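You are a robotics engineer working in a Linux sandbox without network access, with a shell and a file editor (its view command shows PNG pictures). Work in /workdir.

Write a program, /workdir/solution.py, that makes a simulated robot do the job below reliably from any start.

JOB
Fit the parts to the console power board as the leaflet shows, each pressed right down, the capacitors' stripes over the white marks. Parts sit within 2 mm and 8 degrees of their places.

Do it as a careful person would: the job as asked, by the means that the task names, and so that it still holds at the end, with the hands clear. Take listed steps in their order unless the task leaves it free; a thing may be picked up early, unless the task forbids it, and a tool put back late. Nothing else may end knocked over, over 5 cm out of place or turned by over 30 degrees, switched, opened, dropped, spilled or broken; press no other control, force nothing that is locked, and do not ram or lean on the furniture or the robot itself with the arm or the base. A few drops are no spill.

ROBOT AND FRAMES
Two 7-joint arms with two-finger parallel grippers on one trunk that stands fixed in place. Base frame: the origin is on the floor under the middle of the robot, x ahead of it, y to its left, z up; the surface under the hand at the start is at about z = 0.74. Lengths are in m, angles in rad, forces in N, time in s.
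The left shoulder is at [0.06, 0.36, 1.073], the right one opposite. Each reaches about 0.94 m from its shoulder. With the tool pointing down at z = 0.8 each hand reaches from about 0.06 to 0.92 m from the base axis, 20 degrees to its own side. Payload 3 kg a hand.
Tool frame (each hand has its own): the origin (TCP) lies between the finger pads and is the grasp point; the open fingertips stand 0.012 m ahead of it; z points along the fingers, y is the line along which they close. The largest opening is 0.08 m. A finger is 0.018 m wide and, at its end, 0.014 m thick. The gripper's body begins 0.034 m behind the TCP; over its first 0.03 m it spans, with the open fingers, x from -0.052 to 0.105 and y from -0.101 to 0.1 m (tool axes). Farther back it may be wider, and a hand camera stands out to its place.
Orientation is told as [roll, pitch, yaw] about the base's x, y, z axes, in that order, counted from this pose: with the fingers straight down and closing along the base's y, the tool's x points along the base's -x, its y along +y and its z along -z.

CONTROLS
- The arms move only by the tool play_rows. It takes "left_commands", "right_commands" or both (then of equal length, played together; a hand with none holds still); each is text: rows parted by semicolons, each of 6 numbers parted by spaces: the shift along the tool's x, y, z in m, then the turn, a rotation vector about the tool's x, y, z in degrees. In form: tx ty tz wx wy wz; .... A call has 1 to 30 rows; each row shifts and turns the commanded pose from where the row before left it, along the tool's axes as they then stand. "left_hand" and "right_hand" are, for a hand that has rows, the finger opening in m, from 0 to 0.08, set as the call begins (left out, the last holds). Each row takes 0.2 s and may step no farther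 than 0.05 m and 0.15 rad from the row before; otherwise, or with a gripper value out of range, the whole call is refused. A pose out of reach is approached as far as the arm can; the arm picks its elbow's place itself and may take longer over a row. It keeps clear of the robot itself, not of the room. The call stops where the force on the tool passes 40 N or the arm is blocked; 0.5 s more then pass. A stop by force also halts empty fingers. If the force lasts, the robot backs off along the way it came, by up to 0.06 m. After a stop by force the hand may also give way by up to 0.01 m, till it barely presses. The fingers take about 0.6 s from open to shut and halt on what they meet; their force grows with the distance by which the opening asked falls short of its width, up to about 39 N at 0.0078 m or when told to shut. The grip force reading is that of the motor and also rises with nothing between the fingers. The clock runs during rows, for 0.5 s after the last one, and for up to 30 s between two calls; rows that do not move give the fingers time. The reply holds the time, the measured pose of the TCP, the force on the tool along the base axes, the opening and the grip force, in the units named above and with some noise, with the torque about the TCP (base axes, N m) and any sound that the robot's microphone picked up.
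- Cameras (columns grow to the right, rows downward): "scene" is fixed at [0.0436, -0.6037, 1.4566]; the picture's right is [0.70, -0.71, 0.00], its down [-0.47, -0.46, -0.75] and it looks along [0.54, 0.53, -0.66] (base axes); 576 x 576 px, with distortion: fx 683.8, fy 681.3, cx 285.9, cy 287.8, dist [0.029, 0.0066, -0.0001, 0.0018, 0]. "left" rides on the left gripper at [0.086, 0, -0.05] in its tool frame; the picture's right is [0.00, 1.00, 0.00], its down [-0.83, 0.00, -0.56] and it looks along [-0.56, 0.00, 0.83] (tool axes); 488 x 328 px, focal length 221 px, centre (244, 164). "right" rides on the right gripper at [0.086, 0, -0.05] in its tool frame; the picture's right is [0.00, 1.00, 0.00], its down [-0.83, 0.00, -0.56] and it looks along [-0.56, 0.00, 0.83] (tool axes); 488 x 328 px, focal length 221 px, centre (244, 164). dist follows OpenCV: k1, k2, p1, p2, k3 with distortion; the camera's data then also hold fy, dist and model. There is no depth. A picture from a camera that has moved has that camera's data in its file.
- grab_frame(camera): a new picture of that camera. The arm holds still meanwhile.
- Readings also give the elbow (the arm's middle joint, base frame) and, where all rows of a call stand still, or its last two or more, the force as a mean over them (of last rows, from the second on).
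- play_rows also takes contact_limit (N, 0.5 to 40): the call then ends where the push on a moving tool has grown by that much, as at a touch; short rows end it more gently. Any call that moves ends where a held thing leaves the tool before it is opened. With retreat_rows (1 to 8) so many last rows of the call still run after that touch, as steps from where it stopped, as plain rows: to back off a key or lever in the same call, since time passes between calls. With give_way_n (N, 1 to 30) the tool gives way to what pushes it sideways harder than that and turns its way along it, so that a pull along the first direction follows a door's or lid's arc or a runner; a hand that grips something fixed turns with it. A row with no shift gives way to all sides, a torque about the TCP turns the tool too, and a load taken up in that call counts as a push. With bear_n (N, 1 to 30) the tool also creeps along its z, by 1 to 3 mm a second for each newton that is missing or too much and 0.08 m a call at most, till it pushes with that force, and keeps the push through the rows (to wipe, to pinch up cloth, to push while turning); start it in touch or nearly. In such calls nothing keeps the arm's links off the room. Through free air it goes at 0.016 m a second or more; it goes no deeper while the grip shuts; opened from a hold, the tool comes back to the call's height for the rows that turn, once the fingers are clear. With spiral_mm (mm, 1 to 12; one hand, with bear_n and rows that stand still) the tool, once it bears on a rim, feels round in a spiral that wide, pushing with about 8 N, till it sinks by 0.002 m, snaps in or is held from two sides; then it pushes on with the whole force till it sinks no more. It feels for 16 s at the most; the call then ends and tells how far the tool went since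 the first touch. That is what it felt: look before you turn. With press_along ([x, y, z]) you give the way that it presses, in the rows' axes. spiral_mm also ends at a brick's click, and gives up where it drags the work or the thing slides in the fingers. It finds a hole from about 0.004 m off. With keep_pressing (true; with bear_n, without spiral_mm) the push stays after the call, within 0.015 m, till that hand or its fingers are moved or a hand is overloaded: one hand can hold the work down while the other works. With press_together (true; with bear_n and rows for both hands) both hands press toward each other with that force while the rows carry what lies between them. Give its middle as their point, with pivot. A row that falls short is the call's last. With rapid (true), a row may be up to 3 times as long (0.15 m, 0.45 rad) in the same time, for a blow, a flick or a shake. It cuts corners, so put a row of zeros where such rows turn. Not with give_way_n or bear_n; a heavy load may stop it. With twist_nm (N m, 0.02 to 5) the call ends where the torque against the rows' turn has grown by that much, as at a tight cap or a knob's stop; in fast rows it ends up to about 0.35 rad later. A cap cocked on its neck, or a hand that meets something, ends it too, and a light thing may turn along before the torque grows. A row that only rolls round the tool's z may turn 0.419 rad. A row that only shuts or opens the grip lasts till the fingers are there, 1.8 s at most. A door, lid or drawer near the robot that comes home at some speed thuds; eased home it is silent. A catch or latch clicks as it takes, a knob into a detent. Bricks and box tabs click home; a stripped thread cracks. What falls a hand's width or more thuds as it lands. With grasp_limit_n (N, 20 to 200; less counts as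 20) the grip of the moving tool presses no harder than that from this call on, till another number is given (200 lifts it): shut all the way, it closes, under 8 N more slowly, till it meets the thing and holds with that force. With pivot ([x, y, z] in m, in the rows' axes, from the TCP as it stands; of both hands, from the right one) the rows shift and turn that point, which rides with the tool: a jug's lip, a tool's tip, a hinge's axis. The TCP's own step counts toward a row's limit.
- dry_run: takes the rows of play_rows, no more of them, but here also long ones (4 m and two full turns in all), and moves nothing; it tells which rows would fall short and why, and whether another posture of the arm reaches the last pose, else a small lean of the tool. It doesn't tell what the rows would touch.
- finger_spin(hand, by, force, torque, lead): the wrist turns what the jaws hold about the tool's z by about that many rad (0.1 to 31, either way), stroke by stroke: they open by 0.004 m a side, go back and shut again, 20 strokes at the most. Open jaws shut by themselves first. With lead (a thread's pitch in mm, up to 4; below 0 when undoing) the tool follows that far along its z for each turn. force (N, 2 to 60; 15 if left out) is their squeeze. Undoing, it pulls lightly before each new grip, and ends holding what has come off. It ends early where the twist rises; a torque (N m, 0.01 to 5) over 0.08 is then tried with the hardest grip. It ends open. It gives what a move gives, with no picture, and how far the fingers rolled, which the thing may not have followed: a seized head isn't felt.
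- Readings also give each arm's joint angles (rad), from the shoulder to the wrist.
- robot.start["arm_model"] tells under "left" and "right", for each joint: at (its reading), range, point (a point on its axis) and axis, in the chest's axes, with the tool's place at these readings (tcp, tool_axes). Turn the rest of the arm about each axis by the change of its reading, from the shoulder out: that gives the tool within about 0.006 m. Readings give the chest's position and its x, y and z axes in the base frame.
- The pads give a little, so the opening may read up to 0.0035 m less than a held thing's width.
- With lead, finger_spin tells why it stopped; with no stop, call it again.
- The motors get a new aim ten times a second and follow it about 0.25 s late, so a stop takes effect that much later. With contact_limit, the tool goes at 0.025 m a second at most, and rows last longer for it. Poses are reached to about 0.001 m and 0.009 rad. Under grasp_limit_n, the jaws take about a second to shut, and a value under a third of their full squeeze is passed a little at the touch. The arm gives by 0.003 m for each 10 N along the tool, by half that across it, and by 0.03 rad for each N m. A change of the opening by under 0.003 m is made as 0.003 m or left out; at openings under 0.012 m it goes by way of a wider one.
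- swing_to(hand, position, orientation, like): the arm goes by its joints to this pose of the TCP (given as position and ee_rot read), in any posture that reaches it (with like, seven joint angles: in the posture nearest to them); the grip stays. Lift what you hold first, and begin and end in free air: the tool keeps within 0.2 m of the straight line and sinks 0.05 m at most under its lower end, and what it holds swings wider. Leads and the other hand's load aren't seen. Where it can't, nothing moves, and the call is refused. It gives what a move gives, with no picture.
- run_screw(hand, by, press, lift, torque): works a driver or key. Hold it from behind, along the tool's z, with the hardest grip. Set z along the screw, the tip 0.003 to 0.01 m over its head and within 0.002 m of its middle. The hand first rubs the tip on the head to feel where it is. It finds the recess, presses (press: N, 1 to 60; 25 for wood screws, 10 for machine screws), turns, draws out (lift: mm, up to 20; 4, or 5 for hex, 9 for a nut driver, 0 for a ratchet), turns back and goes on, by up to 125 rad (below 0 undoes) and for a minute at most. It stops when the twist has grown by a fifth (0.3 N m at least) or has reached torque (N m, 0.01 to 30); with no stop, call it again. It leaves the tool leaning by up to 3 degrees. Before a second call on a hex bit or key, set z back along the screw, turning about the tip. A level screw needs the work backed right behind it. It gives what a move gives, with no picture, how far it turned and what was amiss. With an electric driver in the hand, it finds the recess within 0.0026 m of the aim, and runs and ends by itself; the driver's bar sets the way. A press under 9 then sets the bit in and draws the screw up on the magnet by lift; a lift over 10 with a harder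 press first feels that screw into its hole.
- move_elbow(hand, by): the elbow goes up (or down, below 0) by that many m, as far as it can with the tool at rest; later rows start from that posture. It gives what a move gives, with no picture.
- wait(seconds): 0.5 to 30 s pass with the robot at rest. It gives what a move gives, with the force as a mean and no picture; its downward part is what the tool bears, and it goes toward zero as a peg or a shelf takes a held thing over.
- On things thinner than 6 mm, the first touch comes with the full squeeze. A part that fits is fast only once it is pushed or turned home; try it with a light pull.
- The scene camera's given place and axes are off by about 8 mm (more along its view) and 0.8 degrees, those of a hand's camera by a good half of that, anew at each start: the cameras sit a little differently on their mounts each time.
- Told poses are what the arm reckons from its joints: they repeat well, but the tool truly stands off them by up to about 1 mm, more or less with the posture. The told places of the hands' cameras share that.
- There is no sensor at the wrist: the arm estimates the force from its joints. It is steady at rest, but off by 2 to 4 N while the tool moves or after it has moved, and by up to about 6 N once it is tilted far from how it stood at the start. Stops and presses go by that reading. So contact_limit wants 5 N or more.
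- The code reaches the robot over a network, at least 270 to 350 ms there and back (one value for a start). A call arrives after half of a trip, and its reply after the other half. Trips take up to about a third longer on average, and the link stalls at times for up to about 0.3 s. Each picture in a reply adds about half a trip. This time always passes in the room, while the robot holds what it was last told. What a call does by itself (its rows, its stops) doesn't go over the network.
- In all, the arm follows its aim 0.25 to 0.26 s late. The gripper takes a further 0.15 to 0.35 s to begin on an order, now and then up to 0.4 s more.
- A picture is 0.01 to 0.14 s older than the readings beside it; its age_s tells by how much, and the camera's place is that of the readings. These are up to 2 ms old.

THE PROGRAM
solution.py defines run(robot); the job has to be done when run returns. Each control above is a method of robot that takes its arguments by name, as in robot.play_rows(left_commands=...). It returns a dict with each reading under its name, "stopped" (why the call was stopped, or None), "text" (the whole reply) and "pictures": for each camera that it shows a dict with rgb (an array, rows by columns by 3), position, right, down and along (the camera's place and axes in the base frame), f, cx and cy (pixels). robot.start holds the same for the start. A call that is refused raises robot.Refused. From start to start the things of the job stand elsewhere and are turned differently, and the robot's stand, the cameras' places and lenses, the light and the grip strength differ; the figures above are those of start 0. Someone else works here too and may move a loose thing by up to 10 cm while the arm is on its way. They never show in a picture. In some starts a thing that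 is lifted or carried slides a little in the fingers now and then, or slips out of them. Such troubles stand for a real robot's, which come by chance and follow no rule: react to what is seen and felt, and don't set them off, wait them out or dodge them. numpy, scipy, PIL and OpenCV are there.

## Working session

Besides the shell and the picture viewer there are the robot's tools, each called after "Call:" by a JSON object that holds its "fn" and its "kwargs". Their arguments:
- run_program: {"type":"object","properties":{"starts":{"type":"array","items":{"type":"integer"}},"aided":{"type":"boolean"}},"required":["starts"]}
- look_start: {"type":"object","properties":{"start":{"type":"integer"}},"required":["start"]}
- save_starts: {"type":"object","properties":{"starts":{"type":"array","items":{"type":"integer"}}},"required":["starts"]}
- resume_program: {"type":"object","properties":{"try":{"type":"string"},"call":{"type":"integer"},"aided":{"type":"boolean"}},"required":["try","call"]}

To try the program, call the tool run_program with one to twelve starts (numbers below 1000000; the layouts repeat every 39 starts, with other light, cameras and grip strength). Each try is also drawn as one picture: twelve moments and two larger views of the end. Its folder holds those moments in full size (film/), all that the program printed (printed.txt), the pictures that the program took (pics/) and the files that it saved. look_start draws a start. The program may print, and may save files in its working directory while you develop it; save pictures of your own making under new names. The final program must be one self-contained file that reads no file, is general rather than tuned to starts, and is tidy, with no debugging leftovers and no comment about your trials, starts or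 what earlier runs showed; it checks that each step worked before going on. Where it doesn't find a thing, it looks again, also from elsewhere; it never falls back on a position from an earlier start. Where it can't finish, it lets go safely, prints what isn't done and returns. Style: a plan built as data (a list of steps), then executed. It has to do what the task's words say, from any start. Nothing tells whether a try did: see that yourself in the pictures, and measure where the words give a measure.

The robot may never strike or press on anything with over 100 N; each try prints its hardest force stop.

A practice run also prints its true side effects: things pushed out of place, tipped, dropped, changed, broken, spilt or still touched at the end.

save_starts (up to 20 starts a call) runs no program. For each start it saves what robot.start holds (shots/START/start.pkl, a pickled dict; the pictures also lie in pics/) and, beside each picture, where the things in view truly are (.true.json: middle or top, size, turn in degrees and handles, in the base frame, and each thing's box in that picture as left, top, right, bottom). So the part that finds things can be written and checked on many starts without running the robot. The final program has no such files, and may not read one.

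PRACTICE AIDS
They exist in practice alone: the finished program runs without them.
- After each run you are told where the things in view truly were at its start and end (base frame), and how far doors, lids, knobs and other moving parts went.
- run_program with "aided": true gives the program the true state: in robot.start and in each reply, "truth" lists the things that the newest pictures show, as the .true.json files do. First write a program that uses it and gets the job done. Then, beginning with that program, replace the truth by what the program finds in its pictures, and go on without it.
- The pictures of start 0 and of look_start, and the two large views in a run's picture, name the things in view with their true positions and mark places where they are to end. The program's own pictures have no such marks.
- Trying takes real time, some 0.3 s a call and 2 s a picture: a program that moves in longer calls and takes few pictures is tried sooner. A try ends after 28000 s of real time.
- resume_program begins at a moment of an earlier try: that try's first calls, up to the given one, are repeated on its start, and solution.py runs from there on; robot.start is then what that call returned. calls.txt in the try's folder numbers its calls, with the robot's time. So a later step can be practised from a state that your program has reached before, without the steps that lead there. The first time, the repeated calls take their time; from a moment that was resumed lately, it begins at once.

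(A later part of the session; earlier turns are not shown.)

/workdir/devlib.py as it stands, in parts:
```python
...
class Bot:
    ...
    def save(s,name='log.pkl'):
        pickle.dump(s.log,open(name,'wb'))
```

```bash
cd /workdir && cat src/50_search.py && cat src/40_fit.py
```

```text
# ------------------------------------------------------------------ searching for loose parts

CELL = 1.5 * MM
LAYER = 3 * MM
DIRECTIONS = 6
NAMES = list(MATERIALS)


def resting_turns(kind):
    """The orientations, up to a turn about the vertical, in which a part can rest."""
    on_side = [frame(X, Z), frame(X, -Z), frame(X, Y), frame(X, -Y)]
    if kind.round:
        on_side += [R @ turn(Z, 45) for R in on_side]
    if kind.either_way:
        on_side = on_side[::2]
    if min(kind.size) < 0.5 * max(kind.size) and not kind.round:
        on_side = [R for R in on_side if abs(R[2, np.argmin(kind.size)]) > 0.5]
    return on_side + [np.eye(3), turn(X, 180)]


class Template:
    """A resting part seen from above: points with their materials, and points on its edges."""

    def __init__(self, kind, rotation):
        corners = kind.shape.corners @ rotation.T
        low, high = corners.min(0), corners.max(0)
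        self.rest = pose(-np.r_[(low + high)[:2] / 2, low[2]], rotation)
        self.yaws = np.arange(0, 180 if kind.either_way and abs(rotation[2, 2]) > 0.5 else 360, 12)
        fine, half = 3, 20
        above = pose((0, 0, 2.0), np.diag([1.0, -1, -1]))
        lens = np.array([2.0 / CELL, half, half])
        labels, nearness = draw(kind.shape, inverse(above) @ self.rest, lens, (0, 0, 2 * half, 2 * half), fine)
        channel = np.array([-1] + [NAMES.index(name) for name in kind.shape.materials])[labels]
        height = np.clip(2.0 - 1 / np.maximum(nearness, 1e-6), 0, high[2] - low[2]).astype(np.float32)
        if kind.round and abs(rotation[2, 2]) < 0.5:
            height = np.minimum(height, 0.75 * height.max())
        rows, columns = np.indices(labels.shape)
        plane = np.dstack([(columns + 0.5) / fine - 0.5 - half, half + 0.5 - (rows + 0.5) / fine]) * CELL

        pins = channel == NAMES.index("pin")
        inside = (channel >= 0) & (((rows % 6 == 1) & (columns % 6 == 1)) | (pins & (rows % 3 == 1) & (columns % 3 == 1)))
        self.areas = np.column_stack([plane[inside], height[inside]])
        self.channels = channel[inside]
        self.area_weights = np.where(pins[inside], 4.5, 9.0).astype(np.float32)

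        relief = blurred(np.dstack([channel == c for c in np.unique(channel)] + [height / (5 * MM)]).astype(np.float32), 1)
        gx, gy = cv2.Sobel(relief, -1, 1, 0), -cv2.Sobel(relief, -1, 0, 1)
        strength = np.sum(gx ** 2 + gy ** 2, -1)
        free = strength > 6
        chosen = []
        for row, column in sorted(zip(*np.nonzero(free)), key=lambda at: -strength[at]):
            if free[row, column]:
                chosen.append((row, column))
                free[max(row - 3, 0):row + 4, max(column - 3, 0):column + 4] = False
        chosen = tuple(np.transpose(chosen[::2]))
        self.edges = np.column_stack([plane[chosen], cv2.dilate(height, np.ones((5, 5), np.uint8))[chosen]])
        self.normals = 0.5 * np.degrees(np.arctan2(2 * np.sum(gx * gy, -1), np.sum(gx ** 2 - gy ** 2, -1)))[chosen]
        self.total = self.area_weights.sum() + EDGE_WEIGHT * len(self.edges)


EDGE_WEIGHT = 14.0
SHADES = 40


@cache
def templates(name):
    return [Template(KINDS[name], rotation) for rotation in resting_turns(KINDS[name])]


@cache
def material_table():
    """For every colour: how much better each material explains it than the mat or the table does."""
    levels = (np.arange(SHADES, dtype=np.float32) + 0.5) ** 1.5 * (2.2 / SHADES ** 1.5)
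    seen = np.stack(np.meshgrid(levels, levels, levels, indexing="ij"), -1).reshape(-1, 3)
    costs = np.column_stack([mismatch(seen * 1.6, nearest_shade(seen, name, 0.02) * 1.6) for name in NAMES])
    ground = costs[:, :2].min(1, keepdims=True)
    return np.column_stack([ground - costs, ground]).astype(np.float32)


def pad_and_table(view):
    """Masks of where a view should show a pad, and where the bare table."""
    on_table = cv2.erode((view.ground == GROUNDS.index("table")).astype(np.uint8), np.ones((7, 7), np.uint8))
    return np.dstack([view.ground == GROUNDS.index("pad"), on_table])


def material_scores(image, masks):
    """The rows of `material_table` for each pixel; black counts as ground on a pad, and green does not on the bare table."""
    bins = np.minimum(SHADES * (np.maximum(image, 0) / 2.2) ** (1 / 1.5), SHADES - 1).astype(np.int32)
    scores = material_table()[(bins[..., 0] * SHADES + bins[..., 1]) * SHADES + bins[..., 2]]
    black, table = (scores[..., NAMES.index(name)] for name in ("black", "table"))
    return scores - (masks[..., 0] * np.maximum(black, 0) + masks[..., 1] * table)[..., None]


def edge_scores(image):
    """How clearly an edge of each direction runs through each pixel."""
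    image = np.log(image + 0.15)
    gx, gy = cv2.Sobel(image, -1, 1, 0, scale=0.25), cv2.Sobel(image, -1, 0, 1, scale=0.25)
    xx, xy, yy = (np.sum(a * b, -1, keepdims=True) for a, b in ((gx, gx), (gx, gy), (gy, gy)))
    twice = np.radians(np.arange(DIRECTIONS, dtype=np.float32) * 360 / DIRECTIONS)
    return np.maximum((xx - yy) * np.cos(twice) + 2 * xy * np.sin(twice), -0.3 * (xx + yy)) / (xx + yy + 0.06) - 0.2


def evidence(views, centre, half, floor, layers):
    """Material and edge scores on level planes round a point, averaged over the views that see it."""
    count = 2 * half + 1
    total = np.zeros((layers, count, count, len(NAMES) + 1 + DIRECTIONS), np.float32)
    weight = np.zeros((layers, count, count, 1), np.float32)
    across = np.arange(-half, half + 1) * CELL
    grid = np.stack(np.meshgrid(floor + np.arange(layers) * LAYER, centre[1] + across, centre[0] + across, indexing="ij")[::-1], -1)
    for view in views:
        image = np.dstack([blurred(view.colours, 0.7), view.hidden + 1, pad_and_table(view)]).astype(np.float32)
        flat = np.vstack([view.flat(image, pose((0, 0, floor + layer * LAYER)), centre, (half * CELL,) * 2, CELL)
                          for layer in range(layers)])
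        depths = ((grid - view.camera[:3, 3]) @ view.camera[:3, 2]).reshape(flat.shape[:2])
        seen = (flat[..., 3] > 0.99) & ((flat[..., 3] - 1) * depths < 1)
        seen = cv2.erode(seen.astype(np.uint8), np.ones((3, 3), np.uint8))
        scores = np.dstack([material_scores(flat[..., :3], flat[..., 4:]), edge_scores(flat[..., :3])])
        total += (scores * seen[..., None]).reshape(total.shape)
        weight += seen.reshape(weight.shape)
    return total / np.maximum(weight, 1)


def propose(names, views, centre, reach, levels):
    """Rough resting poses for kinds of parts near a point, best first: (score, name, pose).

    `levels` are the heights of what a part may rest on there."""
    radius = int(np.ceil(reach / CELL))
    half = radius + 18
    floor = min(levels)
    layers = int((max(levels) - floor + 45 * MM) / LAYER) + 1
    volume = evidence(views, centre, half, floor, layers)
    strides = np.array(volume.strides[:3])[::-1] // volume.itemsize
    steps = np.array([(i, j) for i in range(-radius, radius + 1) for j in range(-radius, radius + 1)])
    bases = (steps + half) @ strides[:2]
    values = volume.ravel()
    found = []
    for name, level in itertools.product(names, levels):
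        for template in templates(name):
            points = np.vstack([template.areas, template.edges])
            weights = np.r_[template.area_weights, np.full(len(template.edges), EDGE_WEIGHT, np.float32)]
            spins = np.array([turn(Z, yaw) for yaw in template.yaws])
            cells = np.round((points @ spins.transpose(0, 2, 1) + (0, 0, level - floor)) / (CELL, CELL, LAYER))
            bins = np.round((template.normals + template.yaws[:, None]) * DIRECTIONS / 180) % DIRECTIONS
            channels = np.hstack([np.tile(template.channels, (len(spins), 1)), len(NAMES) + 1 + bins])
            offsets = (cells @ strides + channels).astype(np.int32)
            sparse = np.flatnonzero(np.all((steps + radius) % 2 == 0, axis=1))
            scores = values[bases[sparse, None, None] + offsets] @ weights
            for _ in range(2):
                step, spin = np.unravel_index(np.argmax(scores), scores.shape)
                scores[:, (spin + np.arange(-3, 4)) % len(spins)] = -np.inf
                near = np.flatnonzero(np.abs(steps - steps[sparse[step]]).max(1) <= 1)
                close = (spin + np.arange(-1, 2)) % len(spins)
                exact = values[bases[near, None, None] + offsets[close]] @ weights
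                step, spin = np.unravel_index(np.argmax(exact), exact.shape)
                T = pose((*(centre + steps[near[step]] * CELL), level), spins[close[spin]]) @ template.rest
                found.append((exact.max() / template.total ** 0.4, name, T))
    return sorted(found, key=lambda item: -item[0])


# ----------------------------------------------------------------- fitting shapes to pictures


NEAREST = 0.01
GROUNDS = ("beyond", "other", "table", "mat", "pad", "board", "jaw")


def cut_off(corners):
    """What is left of a face, given in a camera's frame, in front of the lens."""
    kept = []
    for a, b in zip(corners, np.roll(corners, -1, 0)):
        if a[2] >= NEAREST:
            kept.append(a)
        if (a[2] < NEAREST) != (b[2] < NEAREST):
            kept.append(a + (b - a) * (NEAREST - a[2]) / (b[2] - a[2]))
    return np.reshape(kept, (-1, 3))


def draw(shape, local, lens, window, fine=1):
    """Labels and inverse depths of a shape, posed in a camera's frame, in a window of pixels."""
    left, top, width, height = window
    f = lens[0] * fine
    centre = (lens[1:] - (left, top) + 0.5) * fine - 0.5

    def fixed_point(points):
        return np.round(16 * (f * points[:, :2] / np.maximum(points[:, 2:], NEAREST) + centre)).astype(np.int32)

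    corners = apply(local, shape.corners)
    fixed, all_in_front = fixed_point(corners), corners[:, 2].min() >= NEAREST
    normals = shape.normals @ local[:3, :3].T
    levels = np.sum(normals * apply(local, shape.anchors), axis=1)
    labels = np.zeros((height * fine, width * fine), np.uint8)
    nearness = np.zeros(labels.shape, np.float32)
    columns = ((np.arange(width * fine) - centre[0]) / f).astype(np.float32)
    rows = ((np.arange(height * fine) - centre[1]) / f).astype(np.float32)
    for index in np.flatnonzero(levels < -2e-4):
        span = slice(*shape.spans[index])
        outline = fixed[span] if all_in_front else fixed_point(cut_off(corners[span]))
        if len(outline) < 3:
            continue
        x0, y0 = np.maximum(outline.min(0) >> 4, 0)
        x1, y1 = np.minimum((outline.max(0) >> 4) + 2, labels.shape[::-1])
        if x1 <= x0 or y1 <= y0:
            continue
        mask = np.zeros((y1 - y0, x1 - x0), np.uint8)
        cv2.fillConvexPoly(mask, outline - (x0 << 4, y0 << 4), 1, shift=4)
        a, b, c = (normals[index] / levels[index]).astype(np.float32)
        near = (a * columns[x0:x1] + c) + (b * rows[y0:y1])[:, None]
        front = (near > nearness[y0:y1, x0:x1]) & mask.view(bool)
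        np.copyto(nearness[y0:y1, x0:x1], near, where=front)
        np.copyto(labels[y0:y1, x0:x1], np.uint8(shape.labels[index]), where=front)
    return labels, nearness


def blurred(image, sigma):
    return cv2.GaussianBlur(image, (0, 0), sigma, borderType=cv2.BORDER_REPLICATE)


def filled_in(image, known, sigma):
    """The image smoothed over its known pixels and carried on into the others."""
    weight = known.astype(np.float32)
    stack = np.dstack([image * weight[..., None], weight])
    total = blurred(stack, sigma)
    for share in (1e-2, 1e-4, 1e-6):
        stack = cv2.resize(stack, None, fx=0.4, fy=0.4, interpolation=cv2.INTER_AREA)
        total += share * cv2.resize(blurred(stack, sigma), weight.shape[::-1], interpolation=cv2.INTER_LINEAR)
        if min(stack.shape[:2]) < 3:
            break
    return total[..., :-1] / (total[..., -1:] + 1e-12)


def contrast(change, colour):
    """A change of colour in units of what shading and grain can cause: brightness and two hues."""
    level = colour.mean(-1) + 0.02
    step = change.mean(-1)
    hue = change - (step / level)[..., None] * colour
    hue_spread = 0.06 + 0.06 * level
    return np.stack([step / (0.05 + 0.13 * level), (hue[..., 0] - hue[..., 1]) / hue_spread,
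                     (hue[..., 2] - 0.5 * (hue[..., 0] + hue[..., 1])) / (1.4 * hue_spread)], -1)


def mismatch(seen, expected):
    """From 0 for like colours to 1 for unlike ones."""
    square = np.sum(contrast(seen - expected, expected) ** 2, -1)
    return square / (square + 4)


def nearest_shade(seen, material, play=0.0, dim=1.0):
    """The colour nearest to the one seen that the material can have; `dim` allows for deeper shadow."""
    colour, darkest, brightest = MATERIALS[material]
    colour = np.array(colour, np.float32)
    shade = np.clip(seen.mean(-1, keepdims=True) / colour.mean(), dim * darkest, brightest)
    limit = play * shade * colour.mean()
    return shade * colour + np.clip(seen - shade * colour, -limit, limit)


def mat_colour(views):
    """The colour in which a camera shows the mat, which then serves as its grey card."""
    pixels = np.vstack([blurred(view.rgb.astype(np.float32), 2)[::4, ::4].reshape(-1, 3) for view in views]) + 1
    ratios = pixels / pixels[:, 1:2]
    usual = np.array(MATERIALS["mat"][0])
    for reach in (0.12, 0.06, 0.04):
        green = np.all(np.abs(ratios - usual) < reach, axis=1) & (pixels[:, 1] > 30)
        usual = np.median(ratios[green], 0)
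    return usual * np.median(pixels[green, 1])


def balanced(rgb, card, even_out):
    """The picture in the colours of MATERIALS; `even_out` also lifts the shadows that lie on the mat."""
    mat = np.array(MATERIALS["mat"][0], np.float32)
    image = rgb * (mat / card).astype(np.float32)
    if even_out:
        small = cv2.resize(image, None, fx=0.25, fy=0.25, interpolation=cv2.INTER_AREA)
        green = np.all(np.abs(small / (small[..., 1:2] + 1e-3) - mat) < 0.045, axis=-1) & (small[..., 1] > 0.35)
        green = cv2.erode(green.astype(np.uint8), np.ones((3, 3), np.uint8)).astype(np.float32)
        sums = blurred(np.dstack([green * small[..., 1], green]), 4)
        sums += 0.03 * blurred(sums, 16) + 1e-4
        image /= cv2.resize(sums[..., 0] / sums[..., 1], image.shape[1::-1])[..., None]
    return image


def finger_nearness(view, tool, opening):
    """Inverse depth of a hand's fingers over the whole picture, drawn a little too large."""
    window = (0, 0, *view.rgb.shape[1::-1])
    nearness = draw(finger_shape(opening), inverse(view.camera) @ tool, view.lens, window)[1]
    return cv2.dilate(nearness, np.ones((3, 3), np.uint8))


def background(view, window, known, wanted):
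    """What a window of a picture would show at the wanted pixels, judged by the known ones on the same ground."""
    colours = filled_in(view.colours[window], known, 2.0)
    if view.ground is not None:
        for ground in ("beyond", "table", "mat", "jaw"):
            on = view.ground[window] == GROUNDS.index(ground)
            if np.any(on & wanted) and 20 < np.sum(on & known) < np.sum(known):
                colours[on] = filled_in(view.colours[window], on & known, 2.0)[on]
        colours[on] = nearest_shade(colours[on], "black", 0.04, view.dim)
    return colours[wanted]


def compare(shape, T, view, soften=0.0, steps=True, whole=None):
    """How well a posed shape explains a picture; as a piece of a `whole`, its faces may have any colour but its pins.

    Returns three areas in mm2 (what it explains better than the surroundings would, what it covers, and how much
    of that is finely patterned), and the normal equations for a step of the pose in the base frame."""
    fine = 2 if soften else 3
    sigma = np.hypot(0.75, soften)
    rim = int(1.5 + 1.5 * sigma)
    local = inverse(view.camera) @ T
    pixels, depths = view.project(apply(T, (whole or shape).corners))
    x0, y0 = np.maximum(pixels.min(0) - rim - 5, 0).astype(int)
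    x1, y1 = np.minimum(pixels.max(0) + rim + 6, view.rgb.shape[1::-1]).astype(int)
    if depths.min() < 0.03 or x1 - x0 < 20 or y1 - y0 < 20:
        return np.zeros(3), np.zeros((6, 6)), np.zeros(6)
    size = (x1 - x0, y1 - y0)
    labels, nearness = draw(shape, local, view.lens, (x0, y0, *size), fine)
    if whole not in (None, shape):
        nearness = draw(whole, local, view.lens, (x0, y0, *size), fine)[1]
    sharp = view.colours[y0:y1, x0:x1]
    picture = blurred(sharp, soften) if soften else sharp
    coarse = labels[fine // 2::fine, fine // 2::fine]
    nearness = nearness[fine // 2::fine, fine // 2::fine]
    around = np.ones((2 * rim + 1,) * 2, np.uint8)
    reach = cv2.dilate(nearness, around)
    nearness = np.where(nearness > 0, cv2.dilate(nearness, around[:3, :3]), reach)
    usable = (reach > 0) & ~(view.hidden[y0:y1, x0:x1] > nearness)

    inner = cv2.erode(coarse, around[:3, :3]) == cv2.dilate(coarse, around[:3, :3])
    weight = ((0.03 + inner) * usable).ravel()
    count = len(shape.materials) + 1
    total = np.bincount(coarse.ravel(), weight, count) + 1e-6
    means = np.column_stack([np.bincount(coarse.ravel(), weight * sharp[..., c].ravel(), count) for c in range(3)])
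    table = np.zeros((count, 4), np.float32)
    for label, material in enumerate(shape.materials, 1):
        play = 2.0 if whole and material != "pin" else 0.07
        table[label] = (*nearest_shade(means[label] / total[label], material, play, view.dim), 1)
    layer = blurred(cv2.resize(table[labels], size, interpolation=cv2.INTER_AREA), sigma)
    behind = background(view, np.s_[y0:y1, x0:x1], reach == 0, usable)
    seen, cover = picture[usable], layer[usable][:, 3]
    expected = layer[usable][:, :3] + (1 - cover[:, None]) * behind
    depth = 1 / nearness[usable]
    cell = (depth / view.lens[0] / MM) ** 2
    without, within = mismatch(seen, behind), mismatch(seen, expected)
    telling = np.ones(len(seen))
    if view.ground is not None:
        for ground, material in (("pad", "black"), ("other", "grey"), ("jaw", "black")):
            on = view.ground[y0:y1, x0:x1][usable] == GROUNDS.index(ground)
            seen_odd, expected_odd = (mismatch(c[on], nearest_shade(c[on], material, 0.04, view.dim)) for c in (seen, expected))
            without[on] = np.minimum(without[on], seen_odd)
            within[on] = np.minimum(within[on], np.maximum(seen_odd, expected_odd))
        telling[on] = np.minimum(1, 5 * np.maximum(seen_odd, expected_odd))
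    level = np.log(picture.mean(-1) + 0.05)
    ripple = (level - blurred(level, 2.0))[usable] ** 2
    areas = np.array([without - within, cover * telling, (cover > 0.9) * ripple / (ripple + 0.08 ** 2)]) @ cell
    if not steps:
        return areas, None, None

    rows, columns = np.nonzero(usable)
    rays = np.column_stack([(columns + x0 - view.lens[1]) / view.lens[0],
                            (rows + y0 - view.lens[2]) / view.lens[0], np.ones(len(rows))])
    slopes = []
    for dx, dy in ((1, 0), (0, 1)):
        slope = cv2.Sobel(layer, cv2.CV_32F, dx, dy, ksize=1, scale=0.5)[usable]
        slopes.append(contrast(slope[:, :3] - slope[:, 3:] * behind, expected))
    error = contrast(seen - expected, expected)
    trust = telling / (1 + np.sum(error ** 2, -1) / 4)
    along = np.stack([slopes[0], slopes[1], -slopes[0] * rays[:, :1] - slopes[1] * rays[:, 1:2]], -1)
    along = -(along * (view.lens[0] / depth)[:, None, None]) @ view.camera[:3, :3].T
    lever = apply(view.camera, rays * depth[:, None]) - apply(T, shape.corners.mean(0))
    jacobian = np.concatenate([along, np.cross(lever[:, None], along)], -1)
    jacobian = (jacobian * np.sqrt(trust)[:, None, None]).reshape(-1, 6)
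    error = (error * np.sqrt(trust)[:, None]).ravel()
    return areas, jacobian.T @ jacobian, jacobian.T @ error


def fit_shape(shape, T, views, spread=(5, 5, 3, 15, 15, 30), axes=np.eye(3), stages=(2, 2, 2, 1, 1, 1, 0, 0, 0, 0)):
    """The pose near T at which a shape fits the pictures best, and the areas of `compare` for each picture.

    `spread` is the doubt about T along and about the given axes, in mm and degrees."""
    centre = shape.corners.mean(0)
    basis = np.kron(np.eye(2), axes)
    scale = np.r_[np.array(spread[:3]) * MM, np.radians(spread[3:])]
    prior = basis @ np.diag(60 / scale ** 2) @ basis.T
    start = T
    for soften in stages:
        results = [compare(shape, T, view, soften) for view in views]
        off = np.r_[apply(T, centre) - apply(start, centre), to_vector(T @ inverse(start))[3:]]
        step = 1.4 * np.linalg.solve(sum(r[1] for r in results) + 1.4 * prior, sum(r[2] for r in results) - prior @ off)
        step /= max(1.0, np.linalg.norm(step[:3]) / (2 * MM), np.linalg.norm(step[3:]) / 0.2)
        T = pose(apply(T, centre)) @ from_vector(step) @ pose(-apply(T, centre)) @ T
    return T, np.array([compare(shape, T, view, steps=False)[0] for view in views])
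```

```bash
cd /workdir && cat src/85_fitter.py
```

```text
# ------------------------------------------------------------------------- handling the parts

PRESS = 25.0                # N, to push a part home
PULL = 4.5 * MM             # of lift, which pulls with about 13 N on a part that does not follow
HOVER = 36 * MM             # of a part's underside over the board, before it goes down
SHADE = 0.45                # how much darker than usual a part may show under a hand
MOST_MOVES = 30             # for one footprint
MOST_SURVEYS = 4            # of the whole table, for one footprint
MOST_MISSES = 4             # with one hold on a part
PALM_SHAPE = Shape(box(21, 101, (-140, -34), "other"))


def in_hand(arm, view):
    """A view in the frame of the tool that holds a part, with that hand hiding what it covers."""
    view = replace(view, camera=inverse(arm.tool) @ view.camera, dim=SHADE)
    fingers, window = finger_shape(arm.opening), (0, 0, *view.hidden.shape[::-1])
    labels = draw(fingers, inverse(view.camera), view.lens, window)[0]
    jaws = np.array([0] + [material == "black" for material in fingers.materials], np.uint8)[labels]
    view.ground = GROUNDS.index("jaw") * cv2.dilate(jaws, np.ones((3, 3), np.uint8))
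    if view.hand != arm.hand:
        palm = draw(PALM_SHAPE, inverse(view.camera), view.lens, window)[1]
        view.hidden = np.max([view.hidden, palm, finger_nearness(view, np.eye(4), arm.opening)], 0)
    return view


def grip_freedom(load):
    """How a part may sit between two flat pads: options for fitting it in the tool frame."""
    spin = 15 if KINDS[load.name].round else 0.5
    return {"axes": frame(load.pose[:3, 2], np.cross(Y, load.pose[:3, 2])), "spread": (4, 2, 4, 0.5, 3, spin)}


def refitted_in_hand(load, views, tilts):
    """A held part as the views show it, which may have swung between the pads by about one of these angles."""
    def swung(angle):
        return replace(load, pose=pose(rotation=turn(Y, angle)) @ load.pose)

    options = [fitted_part(swung(angle), views, **grip_freedom(swung(angle))) for angle in tilts]
    return max(options, key=lambda part: part.gain - 0.5 * angle_between(part.pose, load.pose))


def sought_in_hand(load, views):
    """A held part as the views show it, which may have slid any way between the pads."""
    shifts = [reach * MM * turn(Y, angle) @ X for reach, step in ((0, 360), (7, 60), (14, 45)) for angle in range(0, 360, step)]
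    options = [refitted_in_hand(replace(load, pose=shifted(load.pose, shift)), views, (0, 30, -30)) for shift in shifts]
    return max(options, key=lambda part: part.gain * (1 - 10 * np.linalg.norm(part.middle - load.middle)))


def held_grasp(arm):
    return Grasp(inverse(arm.load.pose), round(arm.span + 0.8 * MM, 4), 1.0)


class Fitter(Worker):
    """Takes the parts from the table, turns them over between the hands and presses them into the board."""

    def __init__(self, robot):
        super().__init__(robot)
        self.detours = 0            # how often a part was laid down again on the way to the present footprint
        self.surveys = 0            # how often the table was searched for its part
        self.phantoms = 0           # how many parts in a row a closer look did not bear out

    def fit(self, place):
        """Work towards one footprint, move by move, until its part is home."""
        name = PLACES[place][0]
        self.detours = self.setbacks = self.surveys = self.phantoms = 0
        self.bench.fumbles = []
        for arm in self.arms:
            arm.mishaps = []
        for _ in range(MOST_MOVES):
            try:
                self.advance(Planner(self.bench, self.arms, place, SET_DOWN_COST * (1 + self.detours)))
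            except FAULTS:
                trace("TROUBLE", __import__("sys").exc_info()[1], "" if isinstance(__import__("sys").exc_info()[1], Trouble) else "CRASH " + __import__("traceback").format_exc())  # DBG
                self.setbacks += 1
                self.errand[0].mishaps.append(self.errand[1])
                for arm in self.arms:
                    arm.misses += 1
                self.recover()
            if place in self.bench.fitted:
                return
            if self.surveys >= MOST_SURVEYS and not self.bench.candidates(name) and not any(arm.load for arm in self.arms):
                raise Trouble(f"the {name} for {place} is nowhere to be seen")
        raise Trouble(f"the {name} did not go into {place}")

    def advance(self, planner):
        """Make the move that the state of the hands calls for."""
        arm = next((arm for arm in self.arms if arm.load), None)
        if arm is None:
            parts, litter = self.bench.candidates(planner.name), self.bench.near(self.bench.seat(planner.place)[:3, 3])
            if self.rig.missing:
                return self.search_round()
            if litter and self.setbacks % 4 < 3:
                return self.clear_away(litter[0], planner)
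            return self.fetch(planner, parts) if parts else self.search_table(planner.name)
        if arm.load.name == planner.name and arm.misses < MOST_MISSES:
            if seatings(self.bench, arm, planner.place, [held_grasp(arm)], 0.3 * MM):
                return self.insert(arm, planner.place)
            taker = self.rig.other(arm)
            cost, giving, taking = best_pair([held_grasp(arm)], planner.finals[taker.hand], 1.8 * MM)
            meeting = meeting_pose(self.bench, arm, giving, taker, taking) if cost < planner.detour + 1.5 else None
            if meeting is not None:
                return self.hand_over(arm, meeting, taking, planner.finals[taker.hand])
        return self.set_down(arm, planner)

    def nearest_arm(self, point):
        return self.rig.arms["left" if point[1] > 0 else "right"]

    def search_round(self):
        """Look for a part round the point at which it went missing."""
        bench, (name, point), self.rig.missing = self.bench, self.rig.missing, None
        point, known = np.r_[point[:2], bench.tray[2, 3]], len(bench.candidates(name))
        trace("search round", name, point * 1e3)  # DBG
        views = self.look_around(self.nearest_arm(point), point, 0, (0.22, 0.28), 3)
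        keep("search", views, bench=bench, name=name, point=point)  # DBG
        centre = apply(inverse(bench.tray), point)[:2]
        bench.discover(views, centre, (0.16, 0.16))
        if len(bench.candidates(name)) <= known:
            bench.comb(name, views, centre, (0.085, 0.085))

    def search_table(self, name):
        """Map the whole table anew, each time from other sides, and comb it for a part that does not show."""
        bench, self.surveys = self.bench, self.surveys + 1
        trace("search table", name)  # DBG
        views = [view for arm in self.arms for view in self.survey(arm, (0, 40, -40)[self.surveys % 3])]
        bench.locate_leaflet(views)
        bench.locate_tray(views)
        views = [bench.backdrop(view) for view in views]
        views += self.look_around(self.nearest_arm(bench.board[:3, 3]), bench.board[:3, 3], 90 * (self.surveys % 2), (0.22, 0.28))
        keep("survey", views, bench=bench, name=name)  # DBG
        bench.loose = []
        bench.discover(views, *TABLE_REGION)
        for region in ((apply(inverse(bench.tray), bench.board[:3, 3])[:2], BOARD_HALF + 15 * MM), TABLE_REGION):
            if not bench.candidates(name):
                bench.comb(name, views, *region)

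    def fetch(self, planner, parts):
        """Have a close look at the handiest of these parts, then pick it up or make room for that."""
        (_, arm, grasp), part = min(((planner.choose(part), part) for part in parts), key=lambda option: option[0][0])
        point = part.middle
        yaw = yaw_and_lean(part.pose @ grasp.pose)[0] if grasp else 0
        views = self.look_around(arm or self.nearest_arm(point), point, yaw, (0.135, 0.18, 0.24))
        keep("review", views, before=part, bench=self.bench)  # DBG
        known = len(self.bench.candidates(planner.name))
        part = self.bench.review(views, part)
        self.phantoms = 0 if part else self.phantoms + 1
        if part is None:
            if len(self.bench.candidates(planner.name)) < known and self.phantoms % 3:
                self.rig.missing = planner.name, point
            raise Trouble("the part is not where it was")
        cost, arm, grasp = planner.choose(part)
        trace("fetch", planner.place, round(cost, 1), arm and arm.hand, grasp and (grasp.pose[:3, 3] * 1e3, grasp.pose[:3, 2], round(grasp.hold, 2), grasp.opening))  # DBG
        if cost > planner.detour + 3.5:
            cost, arm, grasp = min((cost, arm, grasp), planner.snatch(part), key=lambda option: option[0])
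            trace("  or", round(cost, 1), grasp and (grasp.rough, yaw_and_lean(part.pose @ grasp.pose), grasp.width, grasp.opening))  # DBG
            (effort, *way), (toil, neighbour) = planner.push(part), planner.blocker(part)
            trace("  push would cost", round(effort, 1), "clearing", round(toil, 1), neighbour and neighbour.name)  # DBG
            if toil < min(effort, cost):
                return self.clear_away(neighbour, planner)
            if effort < cost:
                return self.push(part, *way)
        if grasp is None:
            raise Trouble(f"the {part.name} cannot be got at")
        return self.pick(arm, part, grasp)

    def clear_away(self, part, planner):
        """Fetch a part that lies in the way; unless it is the one that is wanted, the next move lays it aside."""
        trace("clear away", part.name, part.middle * 1e3)  # DBG
        self.fetch(planner if part.name == planner.name else planner.for_litter(part), [part])

    def pick(self, arm, part, grasp):
        rig, bench = self.rig, self.bench
        self.go(arm, part.pose @ grasp.pose @ pose(-APPROACH * Z), grasp.opening)
        view = replace(bench.backdrop(rig.look(arm)), dim=SHADE)
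        if not part.planted and bench.best_views([view], part.middle):
            fresh = fitted_part(part, [view], spread=(3, 3, 0.3, 0.5, 0.5, 5), stages=(2, 1, 1, 0, 0))
            keep("hover", [view], before=part, after=fresh)  # DBG
            trace("  hover", (fresh.middle - part.middle) * 1e3, round(angle_between(fresh.pose, part.pose), 1), round(fresh.gain), round(fresh.share, 2))  # DBG
            if fresh.share > 0.4 * part.share and np.linalg.norm(fresh.middle - part.middle) < 4 * MM:
                part.pose = fresh.pose
            elif not arm.bad_luck(arm.tool):
                raise Trouble("the part has moved")
        goal = part.pose @ grasp.pose
        try:
            self.close_in(arm, goal)
            slack = arm.force
            self.take_hold(arm, part, grasp)
            self.draw_out(arm, slack)
        except Trouble:
            bench.fumbles.append(goal)
            self.let_go(arm, grasp.opening)
            raise
        bench.loose.remove(part)
        arm.misses += MOST_MISSES * grasp.rough
        rig.slide(arm, shifted(arm.aim, 0.055 * Z))

    def draw_out(self, arm, slack):
        """Ease a part off the table; if its pins stick in a pad, work them loose by twisting under a light pull."""
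        start = shifted(arm.aim, GIVE * np.clip((arm.force - slack) * (1, 1, 0), -20, 20))
        upright = (start @ arm.load.pose)[2, 2] > 0.9
        for _ in range(12):
            goal = shifted(start, (arm.tool[2, 3] + PULL - start[2, 3]) * Z)
            self.rig.play(arm, [between(arm.aim, goal, 0.5), goal, goal])
            trace("  draw out", arm.force - slack, round((goal[2, 3] - arm.tool[2, 3]) * 1e3, 1), round((goal[2, 3] - start[2, 3]) * 1e3, 1))  # DBG
            if goal[2, 3] - arm.tool[2, 3] < 0.55 * PULL or arm.force[2] - slack[2] > -6:
                return
            if not upright:
                break
            axis = apply(goal, arm.load.middle)
            angles = ((8, 16, 16, 8, 0, -8, -16, -16, -8, 0) * 3)
            self.rig.play(arm, [pose(axis - turn(Z, angle) @ axis, turn(Z, angle)) @ goal for angle in angles])
            arm.misses = 1
        raise Trouble("the part is stuck")

    def close_in(self, arm, goal):
        """Bring open fingers round a part, feeling for anything in their way."""
        self.rig.slide(arm, goal @ pose(-24 * MM * Z))
        self.rig.settle(arm, goal @ pose(-24 * MM * Z))
        reply = self.rig.play(arm, straight(arm.aim, goal, 0.005), contact_limit=TOUCH)
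        trace("  close in", to_vector(inverse(goal) @ arm.tool)[:3] * 1e3)  # DBG
        if not reply["stopped"]:
            self.rig.settle(arm, goal)
        if distance(arm.tool, goal) > 2.5 * MM:
            raise Trouble("the fingers met something on their way")

    def take_hold(self, arm, part, grasp):
        """Shut the fingers and make sure that the part is between them."""
        self.rig.grip(arm, 0.0)
        trace("  grip", round(arm.opening * 1e3, 1), "of", grasp.width * 1e3)  # DBG
        if not (0.45 if grasp.rough else 0.6) * grasp.width - 1 * MM < arm.opening < grasp.width + 3 * MM:
            raise Trouble("the fingers did not meet the part")
        x, _, z = (inverse(arm.tool) @ part.pose @ grasp.pose)[:3, 3]
        arm.load = replace(part, pose=pose((x, 0, z)) @ inverse(grasp.pose), planted=False)
        arm.span, arm.misses = arm.opening, int(arm.opening > grasp.width + 2 * MM)

    def let_go(self, arm, opening):
        """Open the fingers this far and draw them back."""
        arm.load = None
        self.rig.grip(arm, opening)
        self.rig.slide(arm, arm.aim @ pose(-APPROACH * Z))

    def measure(self, arm, before, views):
        """Bring what was known of a held part up to date from views in its holder's frame."""
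        part = refitted_in_hand(before, views, (0, 20, -20))
        slid = np.linalg.norm(part.middle - before.middle) > 4 * MM or part.pose[:3, 2] @ before.pose[:3, 2] < 0.99
        if slid or arm.misses or not part.credible:
            views = [*views, in_hand(arm, self.rig.look(arm, False))]
            part = sought_in_hand(before, views)
        arm.load = best_way_round(part, views, **grip_freedom(part))
        part = arm.load  # DBG
        trace("  measure", to_vector(part.pose @ inverse(before.pose))[3:] * 57.3, (part.middle - before.middle) * 1e3, round(part.gain), round(part.share, 2))  # DBG
        keep("measure", views, before=before, after=part, tool=arm.tool, opening=arm.opening, hand=arm.hand)  # DBG

    def hand_over(self, giver, meeting, taking, choices):
        """Pass a part to the other hand, which takes it from its top."""
        rig, taker = self.rig, self.rig.other(giver)
        trace("meet", apply(inverse(self.bench.tray), (meeting @ taking.pose)[:3, 3]) * 1e3)  # DBG
        self.go(giver, meeting @ inverse(giver.load.pose))
        ready = meeting @ taking.pose @ pose(-APPROACH * Z)
        asides = [ready @ pose((0, side * 0.045, -0.01)) for side in (1, -1)]
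        room = gaps(HAND_BODY + finger_solids(OPEN), asides, giver.solids().at(giver.tool) + self.bench.obstacles(), 0.06)
        sights = [[pose(point) for point in np.linspace(apply(T, CAMERA_PLACE), meeting[:3, 3], 12)] for T in asides]
        sights = [gaps(solid(1, 1, 1), line, HAND_BODY.at(giver.tool), 0.012).min() for line in sights]
        views = []
        for stop in (asides[np.argmax(np.minimum(room, 0.02) + 0.5 * np.array(sights) + 0.1 * room)], ready):
            self.travel(taker, stop, taking.opening)
            views.append(in_hand(giver, rig.look(taker, False)))
        self.measure(giver, giver.load, views)
        part_pose = giver.tool @ giver.load.pose
        choices = [grasp for grasp in choices if angle_between(part_pose @ grasp.pose, taker.aim) < 50]
        _, _, taking = best_pair([held_grasp(giver)], within_reach(taker, choices, part_pose), 1.2 * MM)
        if taking is None:
            raise Trouble("the part sits otherwise in the fingers than was planned")
        goal = part_pose @ taking.pose
        trace("hand over", taking.pose[:3, 3] * 1e3, taking.pose[:3, 1], round(taking.hold, 2))  # DBG
        self.travel(taker, goal @ pose(-APPROACH * Z), taking.opening)
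        try:
            self.close_in(taker, goal)
            self.take_hold(taker, replace(giver.load, pose=part_pose), taking)
        except Trouble:
            self.let_go(taker, taking.opening)
            raise
        self.let_go(giver, max(giver.span + 8 * MM, NARROWEST))

    def inspect(self, arm):
        """Show a held part to the other hand's camera from two sides, and from more while it is in doubt."""
        viewer, side, before = self.rig.other(arm), arm.side, arm.load
        height, obstacles = KINDS[before.name].size[2] * MM, self.bench.obstacles()
        rotation, sight = turn(X, 52 * side) @ pointing(-75 * side), turn(X, 40 * side) @ -Z
        turns = [turn(X, -50 * side) @ pointing(yaw * side) for yaw in (-40, 40, 140, 95, -90)]
        for spot, _ in handling_spots(self.bench, before.name):
            point = spot + 0.12 * Z
            post = pose(point - (0.105 + 0.7 * height) * sight - rotation @ CAMERA_PLACE, rotation)
            stances = [pose(point - R @ apply(before.pose, 0.3 * height * Z), R) for R in turns]
            stances = [T for T in stances if arm.strain_at(T) < 0.8 and gaps(arm.solids(), T, obstacles)[0] > 8 * MM]
            if len(stances) > 2 and viewer.strain_at(post) < 0.8 and gaps(viewer.solids(), post, obstacles)[0] > 8 * MM:
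                break
        else:
            raise Trouble("there is no room to look at the part")
        trace("inspect", apply(inverse(self.bench.tray), point) * 1e3, len(stances))  # DBG
        self.go(arm, stances[0])
        self.travel(viewer, post, OPEN)
        views = [in_hand(arm, self.rig.look(viewer, False))]
        for stance in stances[1:]:
            if (path := self.route(arm, stance)) is not None:
                self.rig.move(arm, path)
                views.append(in_hand(arm, self.rig.look(viewer, False)))
                self.measure(arm, before, views)
                if min(arm.load.end_lead, arm.load.spin_lead) >= SURE and arm.load.credible:
                    return

    def as_held(self, arm, view):
        """The held part as the holder's own picture shows it, or None if it has slid in the fingers."""
        own, load = in_hand(arm, view), arm.load
        part = refitted_in_hand(load, [own], (0,))
        before, after = (own.project(apply(T, KINDS[load.name].shape.corners))[0] for T in (load.pose, part.pose))
        shift = np.linalg.norm(np.mean(after - before, 0))
        keep("slide", [own], before=load, after=part, tool=arm.tool)  # DBG
        trace("  slide", round(shift, 1), (part.middle - load.middle) * 1e3, to_vector(part.pose @ inverse(load.pose))[3:] * 57.3, round(part.share, 2))  # DBG
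        return part if shift < 5.5 and angle_between(part.pose, load.pose) < 8 and part.credible else None

    def insert(self, arm, place):
        """Set the held part on its footprint and press it home."""
        rig, bench = self.rig, self.bench
        checked = arm.misses > 0 or arm.load.spin_lead < SURE
        if checked:
            self.inspect(arm)
        ways = seatings(bench, arm, place, [held_grasp(arm)], 0.3 * MM)
        if not ways:
            raise Trouble("the part sits otherwise in the fingers than was planned")
        grasp, seat = ways[0]
        self.go(arm, shifted(seat @ grasp.pose, HOVER * Z))
        view, hold = rig.look(arm, False), inverse(bench.board) @ seat
        if seen := self.as_held(arm, view):
            spin = to_vector(inverse(arm.load.pose) @ seen.pose)[5] * KINDS[seen.name].round
            hold = hold @ from_vector(np.r_[np.zeros(5), -spin / 2])
        elif not checked:
            raise Trouble("the part has slid in the fingers")
        if not self.track_board(arm, view):
            self.find_board_again(arm)
            self.go(arm, shifted(bench.board @ hold @ grasp.pose, HOVER * Z))
        if not self.press_home(arm, bench.board @ hold @ grasp.pose):
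            rig.slide(arm, shifted(arm.aim, HOVER * Z))
            raise Trouble("the pins did not find their holes")
        bench.fitted.append(place)
        self.let_go(arm, grasp.opening)
        if not rig.snapped:
            print(f"The part on {place} holds fast, but was not heard to snap home.")
        view = rig.look(arm)
        self.track_board(arm, view)
        keep("seated", [view], before=Part(PLACES[place][0], bench.board @ hold), bench=bench)  # DBG
        trace("FITTED", place)  # DBG

    def press_home(self, arm, goal):
        """Lower the held part until the tool is at its goal, feeling for the holes; tell whether it went in."""
        rig = self.rig
        rig.snapped = False
        rig.slide(arm, shifted(goal, 26 * MM * Z))
        rig.settle(arm, shifted(goal, 26 * MM * Z))
        if not rig.play(arm, straight(arm.aim, shifted(goal, 9 * MM * Z), 0.005), contact_limit=TOUCH)["stopped"]:
            rig.settle(arm, shifted(goal, 8.5 * MM * Z))
        trace("  above", (arm.tool[:3, 3] - goal[:3, 3]) * 1e3)  # DBG
        if arm.tool[2, 3] - goal[2, 3] > 14 * MM:
            return False
        rig.play(arm, [arm.aim] * 3, bear_n=PRESS, spiral_mm=4, press_along=list(-arm.aim[2, :3]))
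        trace("  pressed", (arm.tool[:3, 3] - goal[:3, 3]) * 1e3, arm.force)  # DBG
        rig.ease_off(arm)
        return self.see_home(arm, goal)

    def see_home(self, arm, goal):
        """After a press that may have gone wrong, either get the part home (True) or draw it off the board (False)."""
        if not self.rig.snapped and arm.tool[2, 3] - goal[2, 3] < 1.5 * MM:
            self.drive_in(arm, goal, 0.0)
        for sway in (3 * MM, 5 * MM):
            if not self.rig.snapped:
                if self.comes_free(arm):
                    return False
                self.drive_in(arm, goal, sway)
        return True

    def drive_in(self, arm, goal, sway):
        """Right a part that stands aslant in its holes, push it straight down and rock it round by so much."""
        bearing, deep = shifted(arm.aim, -2 * MM * Z), shifted(goal, -9 * MM * Z)
        corners = [arm.aim, bearing, shifted(goal, (bearing[2, 3] - goal[2, 3]) * Z), deep]
        path = [between(*leg, (row + 1) / rows) for *leg, rows in zip(corners, corners[1:], (2, 5, 8)) for row in range(rows)]
        path += [shifted(deep, sway * turn(Z, angle) @ X) for angle in range(0, 361, 30)] + [deep] * 2
        if not self.rig.play(arm, path, contact_limit=PRESS + 10)["stopped"]:
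            arm.aim = deep
        trace("  driven in", (arm.tool[:3, 3] - goal[:3, 3]) * 1e3, arm.force, self.rig.snapped)  # DBG
        self.rig.play(arm, [arm.tool])

    def comes_free(self, arm):
        """Lift the held part a little off the board; if the board comes along, put both down again."""
        start, views = arm.aim, []
        for lift in (0, 12 * MM):
            self.rig.slide(arm, shifted(start, lift * Z), 0.004)
            views.append(self.past_load(arm, self.rig.look(arm, False)))
        likeness = self.bench.board_likeness(views, apply(start, arm.load.middle))
        trace("  comes free", likeness)  # DBG
        keep("lift", views, bench=self.bench, point=apply(start, arm.load.middle))  # DBG
        if likeness < 0.5:
            self.rig.play(arm, straight(arm.aim, start, 0.003), contact_limit=TOUCH)
        return likeness >= 0.5

    def past_load(self, arm, view):
        """A view of the bench in which the held part, if any, hides what lies behind it."""
        view = self.bench.backdrop(view)
        if arm.load:
            local = inverse(view.camera) @ arm.tool @ arm.load.pose
            held = draw(KINDS[arm.load.name].shape, local, view.lens, (0, 0, *view.hidden.shape[::-1]))[1]
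            view.hidden = np.maximum(view.hidden, held)
        return view

    def track_board(self, arm, view):
        """Follow the board in a view that the held part may partly block; False if it is not where it was."""
        view = self.past_load(arm, view)
        keep("footprint", [view], bench=self.bench)  # DBG
        return self.bench.track_board(view)

    def find_board_again(self, arm):
        """Look at the board from higher up, and follow it if it has been moved."""
        bench, before = self.bench, self.bench.board
        views = [self.look_from(arm, viewpoint(before[:3, 3], 0.22, pointing(yaw, 10))) for yaw in (30, -30)]
        views = [view for view in views if view]
        if views:
            bench.locate_board(views)
            trace("board again", to_vector(inverse(before) @ bench.board) * 1e3)  # DBG
            keep("board", views, bench=bench, old=before)  # DBG
            if distance(before, bench.board) < 3 * MM and angle_between(before, bench.board) < 1.5:
                bench.board = before

    def set_down(self, arm, planner):
        """Lay the held part on a free patch of the mat, turned so that it is easy to take again."""
        bench, load = self.bench, arm.load
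        body, obstacles, middle = part_solids(load.name), bench.obstacles(), KINDS[load.name].middle
        spots = [(u, v) for v in (-0.1, -0.075, -0.03, 0.02) for u in np.arange(-0.29, 0.3, 0.029)]
        spots = [apply(bench.tray, (*spot, 0)) for spot in sorted(spots, key=lambda spot: -spot[1] + 0.3 * abs(spot[0]))]
        spots = [spot for spot in spots if gaps(solid(34, 34, (1, 60), round=True), pose(spot), obstacles)[0] > 0]
        options = []
        hand = HAND_BODY + finger_solids(min(arm.span + 16 * MM, OPEN), arm.span)
        for spot, pitch, yaw in itertools.product(spots[:10:2], resting_pitches(load), (0, 90, -90, 45, -45, 180)):
            lying = pose(rotation=pointing(yaw, pitch)) @ load.pose
            for fall, limit in itertools.product(np.array([0, 4, 8, 14, 22]) * MM, (50, 40, 30, 20)):
                held = pose(rotation=pointing(yaw, np.clip(pitch, -limit, limit)))
                goal, rest = (shifted(T, spot - (*apply(posed, middle)[:2], body.at(posed).extent(Z)[0] - lift))
                              for T, posed, lift in ((held, held @ load.pose, fall), (lying, lying, 0)))
                if gaps(hand, shifted(goal, 2 * MM * Z), obstacles)[0] > 0 and gaps(HAND_BODY, goal, obstacles)[0] > 5 * MM:
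                    cost = 0.05 * max(0.0, abs(pitch) - limit) + 400 * fall + arm.strain_at(goal) + 2 * arm.bad_luck(goal)
                    options += [(cost, goal, Part(load.name, rest, share=1.0))] if np.isfinite(cost) else []
                    break
        if not options:
            raise Trouble("there is no free place to lay the part")
        options = sorted(options, key=lambda option: option[0])[:8]
        if planner and load.name == planner.name:
            options.sort(key=lambda option: option[0] + planner.choose(option[2])[0])
        cost, goal, part = options[0]
        trace("set down", round(cost, 1), apply(inverse(bench.tray), part.middle) * 1e3, yaw_and_lean(goal))  # DBG
        self.go(arm, shifted(goal, 0.04 * Z))
        for _ in range(2):
            if distance(arm.tool, goal) > 5 * MM:
                self.rig.play(arm, straight(arm.aim, goal, 0.004) + [goal], contact_limit=TOUCH)
        bench.loose.append(part)
        self.detours += 1
        self.let_go(arm, min(arm.span + 16 * MM, OPEN))

    def push(self, part, arm, shove, shift):
        """Shove a part that the fingers cannot get round to a freer place."""
        trace("push", arm.hand, shift * 1e3, yaw_and_lean(shove.start), shove.opening, shove.drags)  # DBG
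        rig, start = self.rig, shove.start
        self.go(arm, start @ pose(-APPROACH * Z), shove.opening)
        try:
            self.close_in(arm, start)
            if shove.drags:
                rig.play(arm, straight(arm.aim, shifted(start, -8 * MM * Z), 0.002), contact_limit=TOUCH)
                trace("  on top", (arm.tool[:3, 3] - start[:3, 3]) * 1e3, arm.force)  # DBG
                rig.play(arm, [shifted(arm.tool, -1.5 * MM * Z)])
                trace("  bearing", (arm.tool[:3, 3] - start[:3, 3]) * 1e3, arm.force)  # DBG
            goal = shifted(arm.aim, shift * (1 + (not shove.drags) * 4 * MM / np.linalg.norm(shift)))
            rig.play(arm, straight(arm.aim, goal, 0.0012 if shove.drags else 0.003), contact_limit=TOUCH + 3)
            trace("  shoved", (arm.tool[:3, 3] - goal[:3, 3]) * 1e3, arm.force)  # DBG
            part.pose = shifted(part.pose, shift + (arm.tool[:3, 3] - goal[:3, 3]) * (1, 1, 0))
            rig.slide(arm, shifted(arm.aim, 8 * MM * Z) if shove.drags else between(arm.aim, start, 0.1))
        finally:
            rig.slide(arm, arm.aim @ pose(-APPROACH * Z))

    def stand_clear(self):
        """Lay down whatever a hand still holds, and take both hands away."""
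        for arm in self.arms:
            for _ in range(3):
                with suppress(*FAULTS):
                    if arm.load:
                        self.set_down(arm, None)
                self.recover()
        for arm in sorted(self.arms, key=lambda arm: -arm.tool[2, 3]):
            self.park(arm)
```

View /workdir/runs/049_start243/film.png

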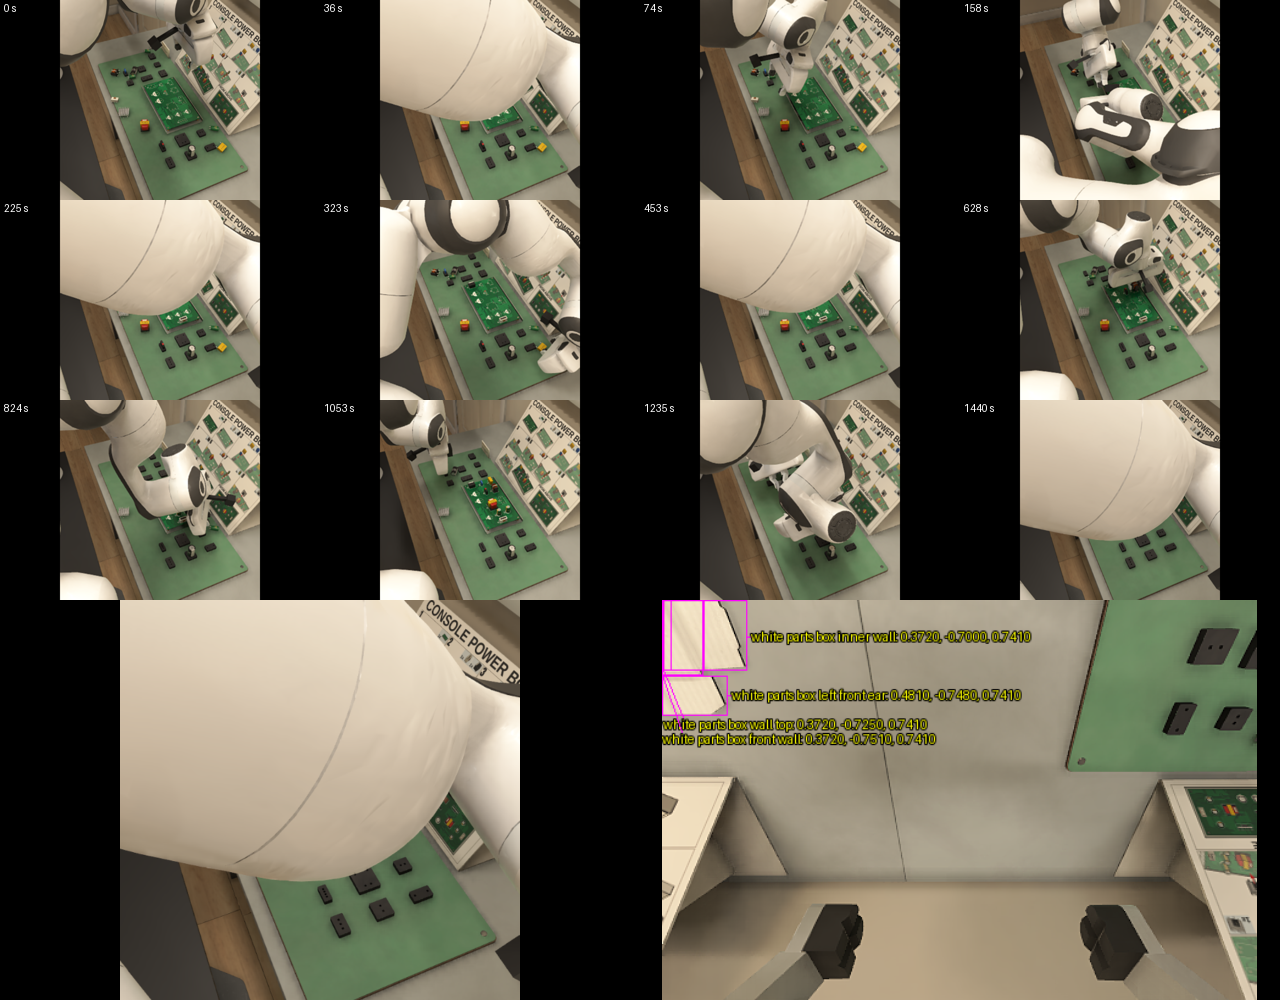

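```bash
cd /workdir && ls runs/049_start243/pics | grep png | tail -8 && python3 - <<'E'
from PIL import Image
import glob
fs=sorted(glob.glob('runs/049_start243/pics/*.png'), key=lambda f:int(f.split('/')[-1].split('_')[0]))
fs=[f for f in fs if 'scene' not in f][-4:]
print(fs)
ims=[Image.open(f).convert('RGB').resize((732,492),Image.LANCZOS) for f in fs]
W=Image.new('RGB',(1464,984))
for i,im in enumerate(ims): W.paste(im,((i%2)*732,(i//2)*492))
W.save('v/a.png')
E
```

```text
709_right.png
714_left.png
717_left.png
720_left.png
734_right.png
737_right.png
752_right.png
760_right.png
['runs/049_start243/pics/734_right.png', 'runs/049_start243/pics/737_right.png', 'runs/049_start243/pics/752_right.png', 'runs/049_start243/pics/760_right.png']
```

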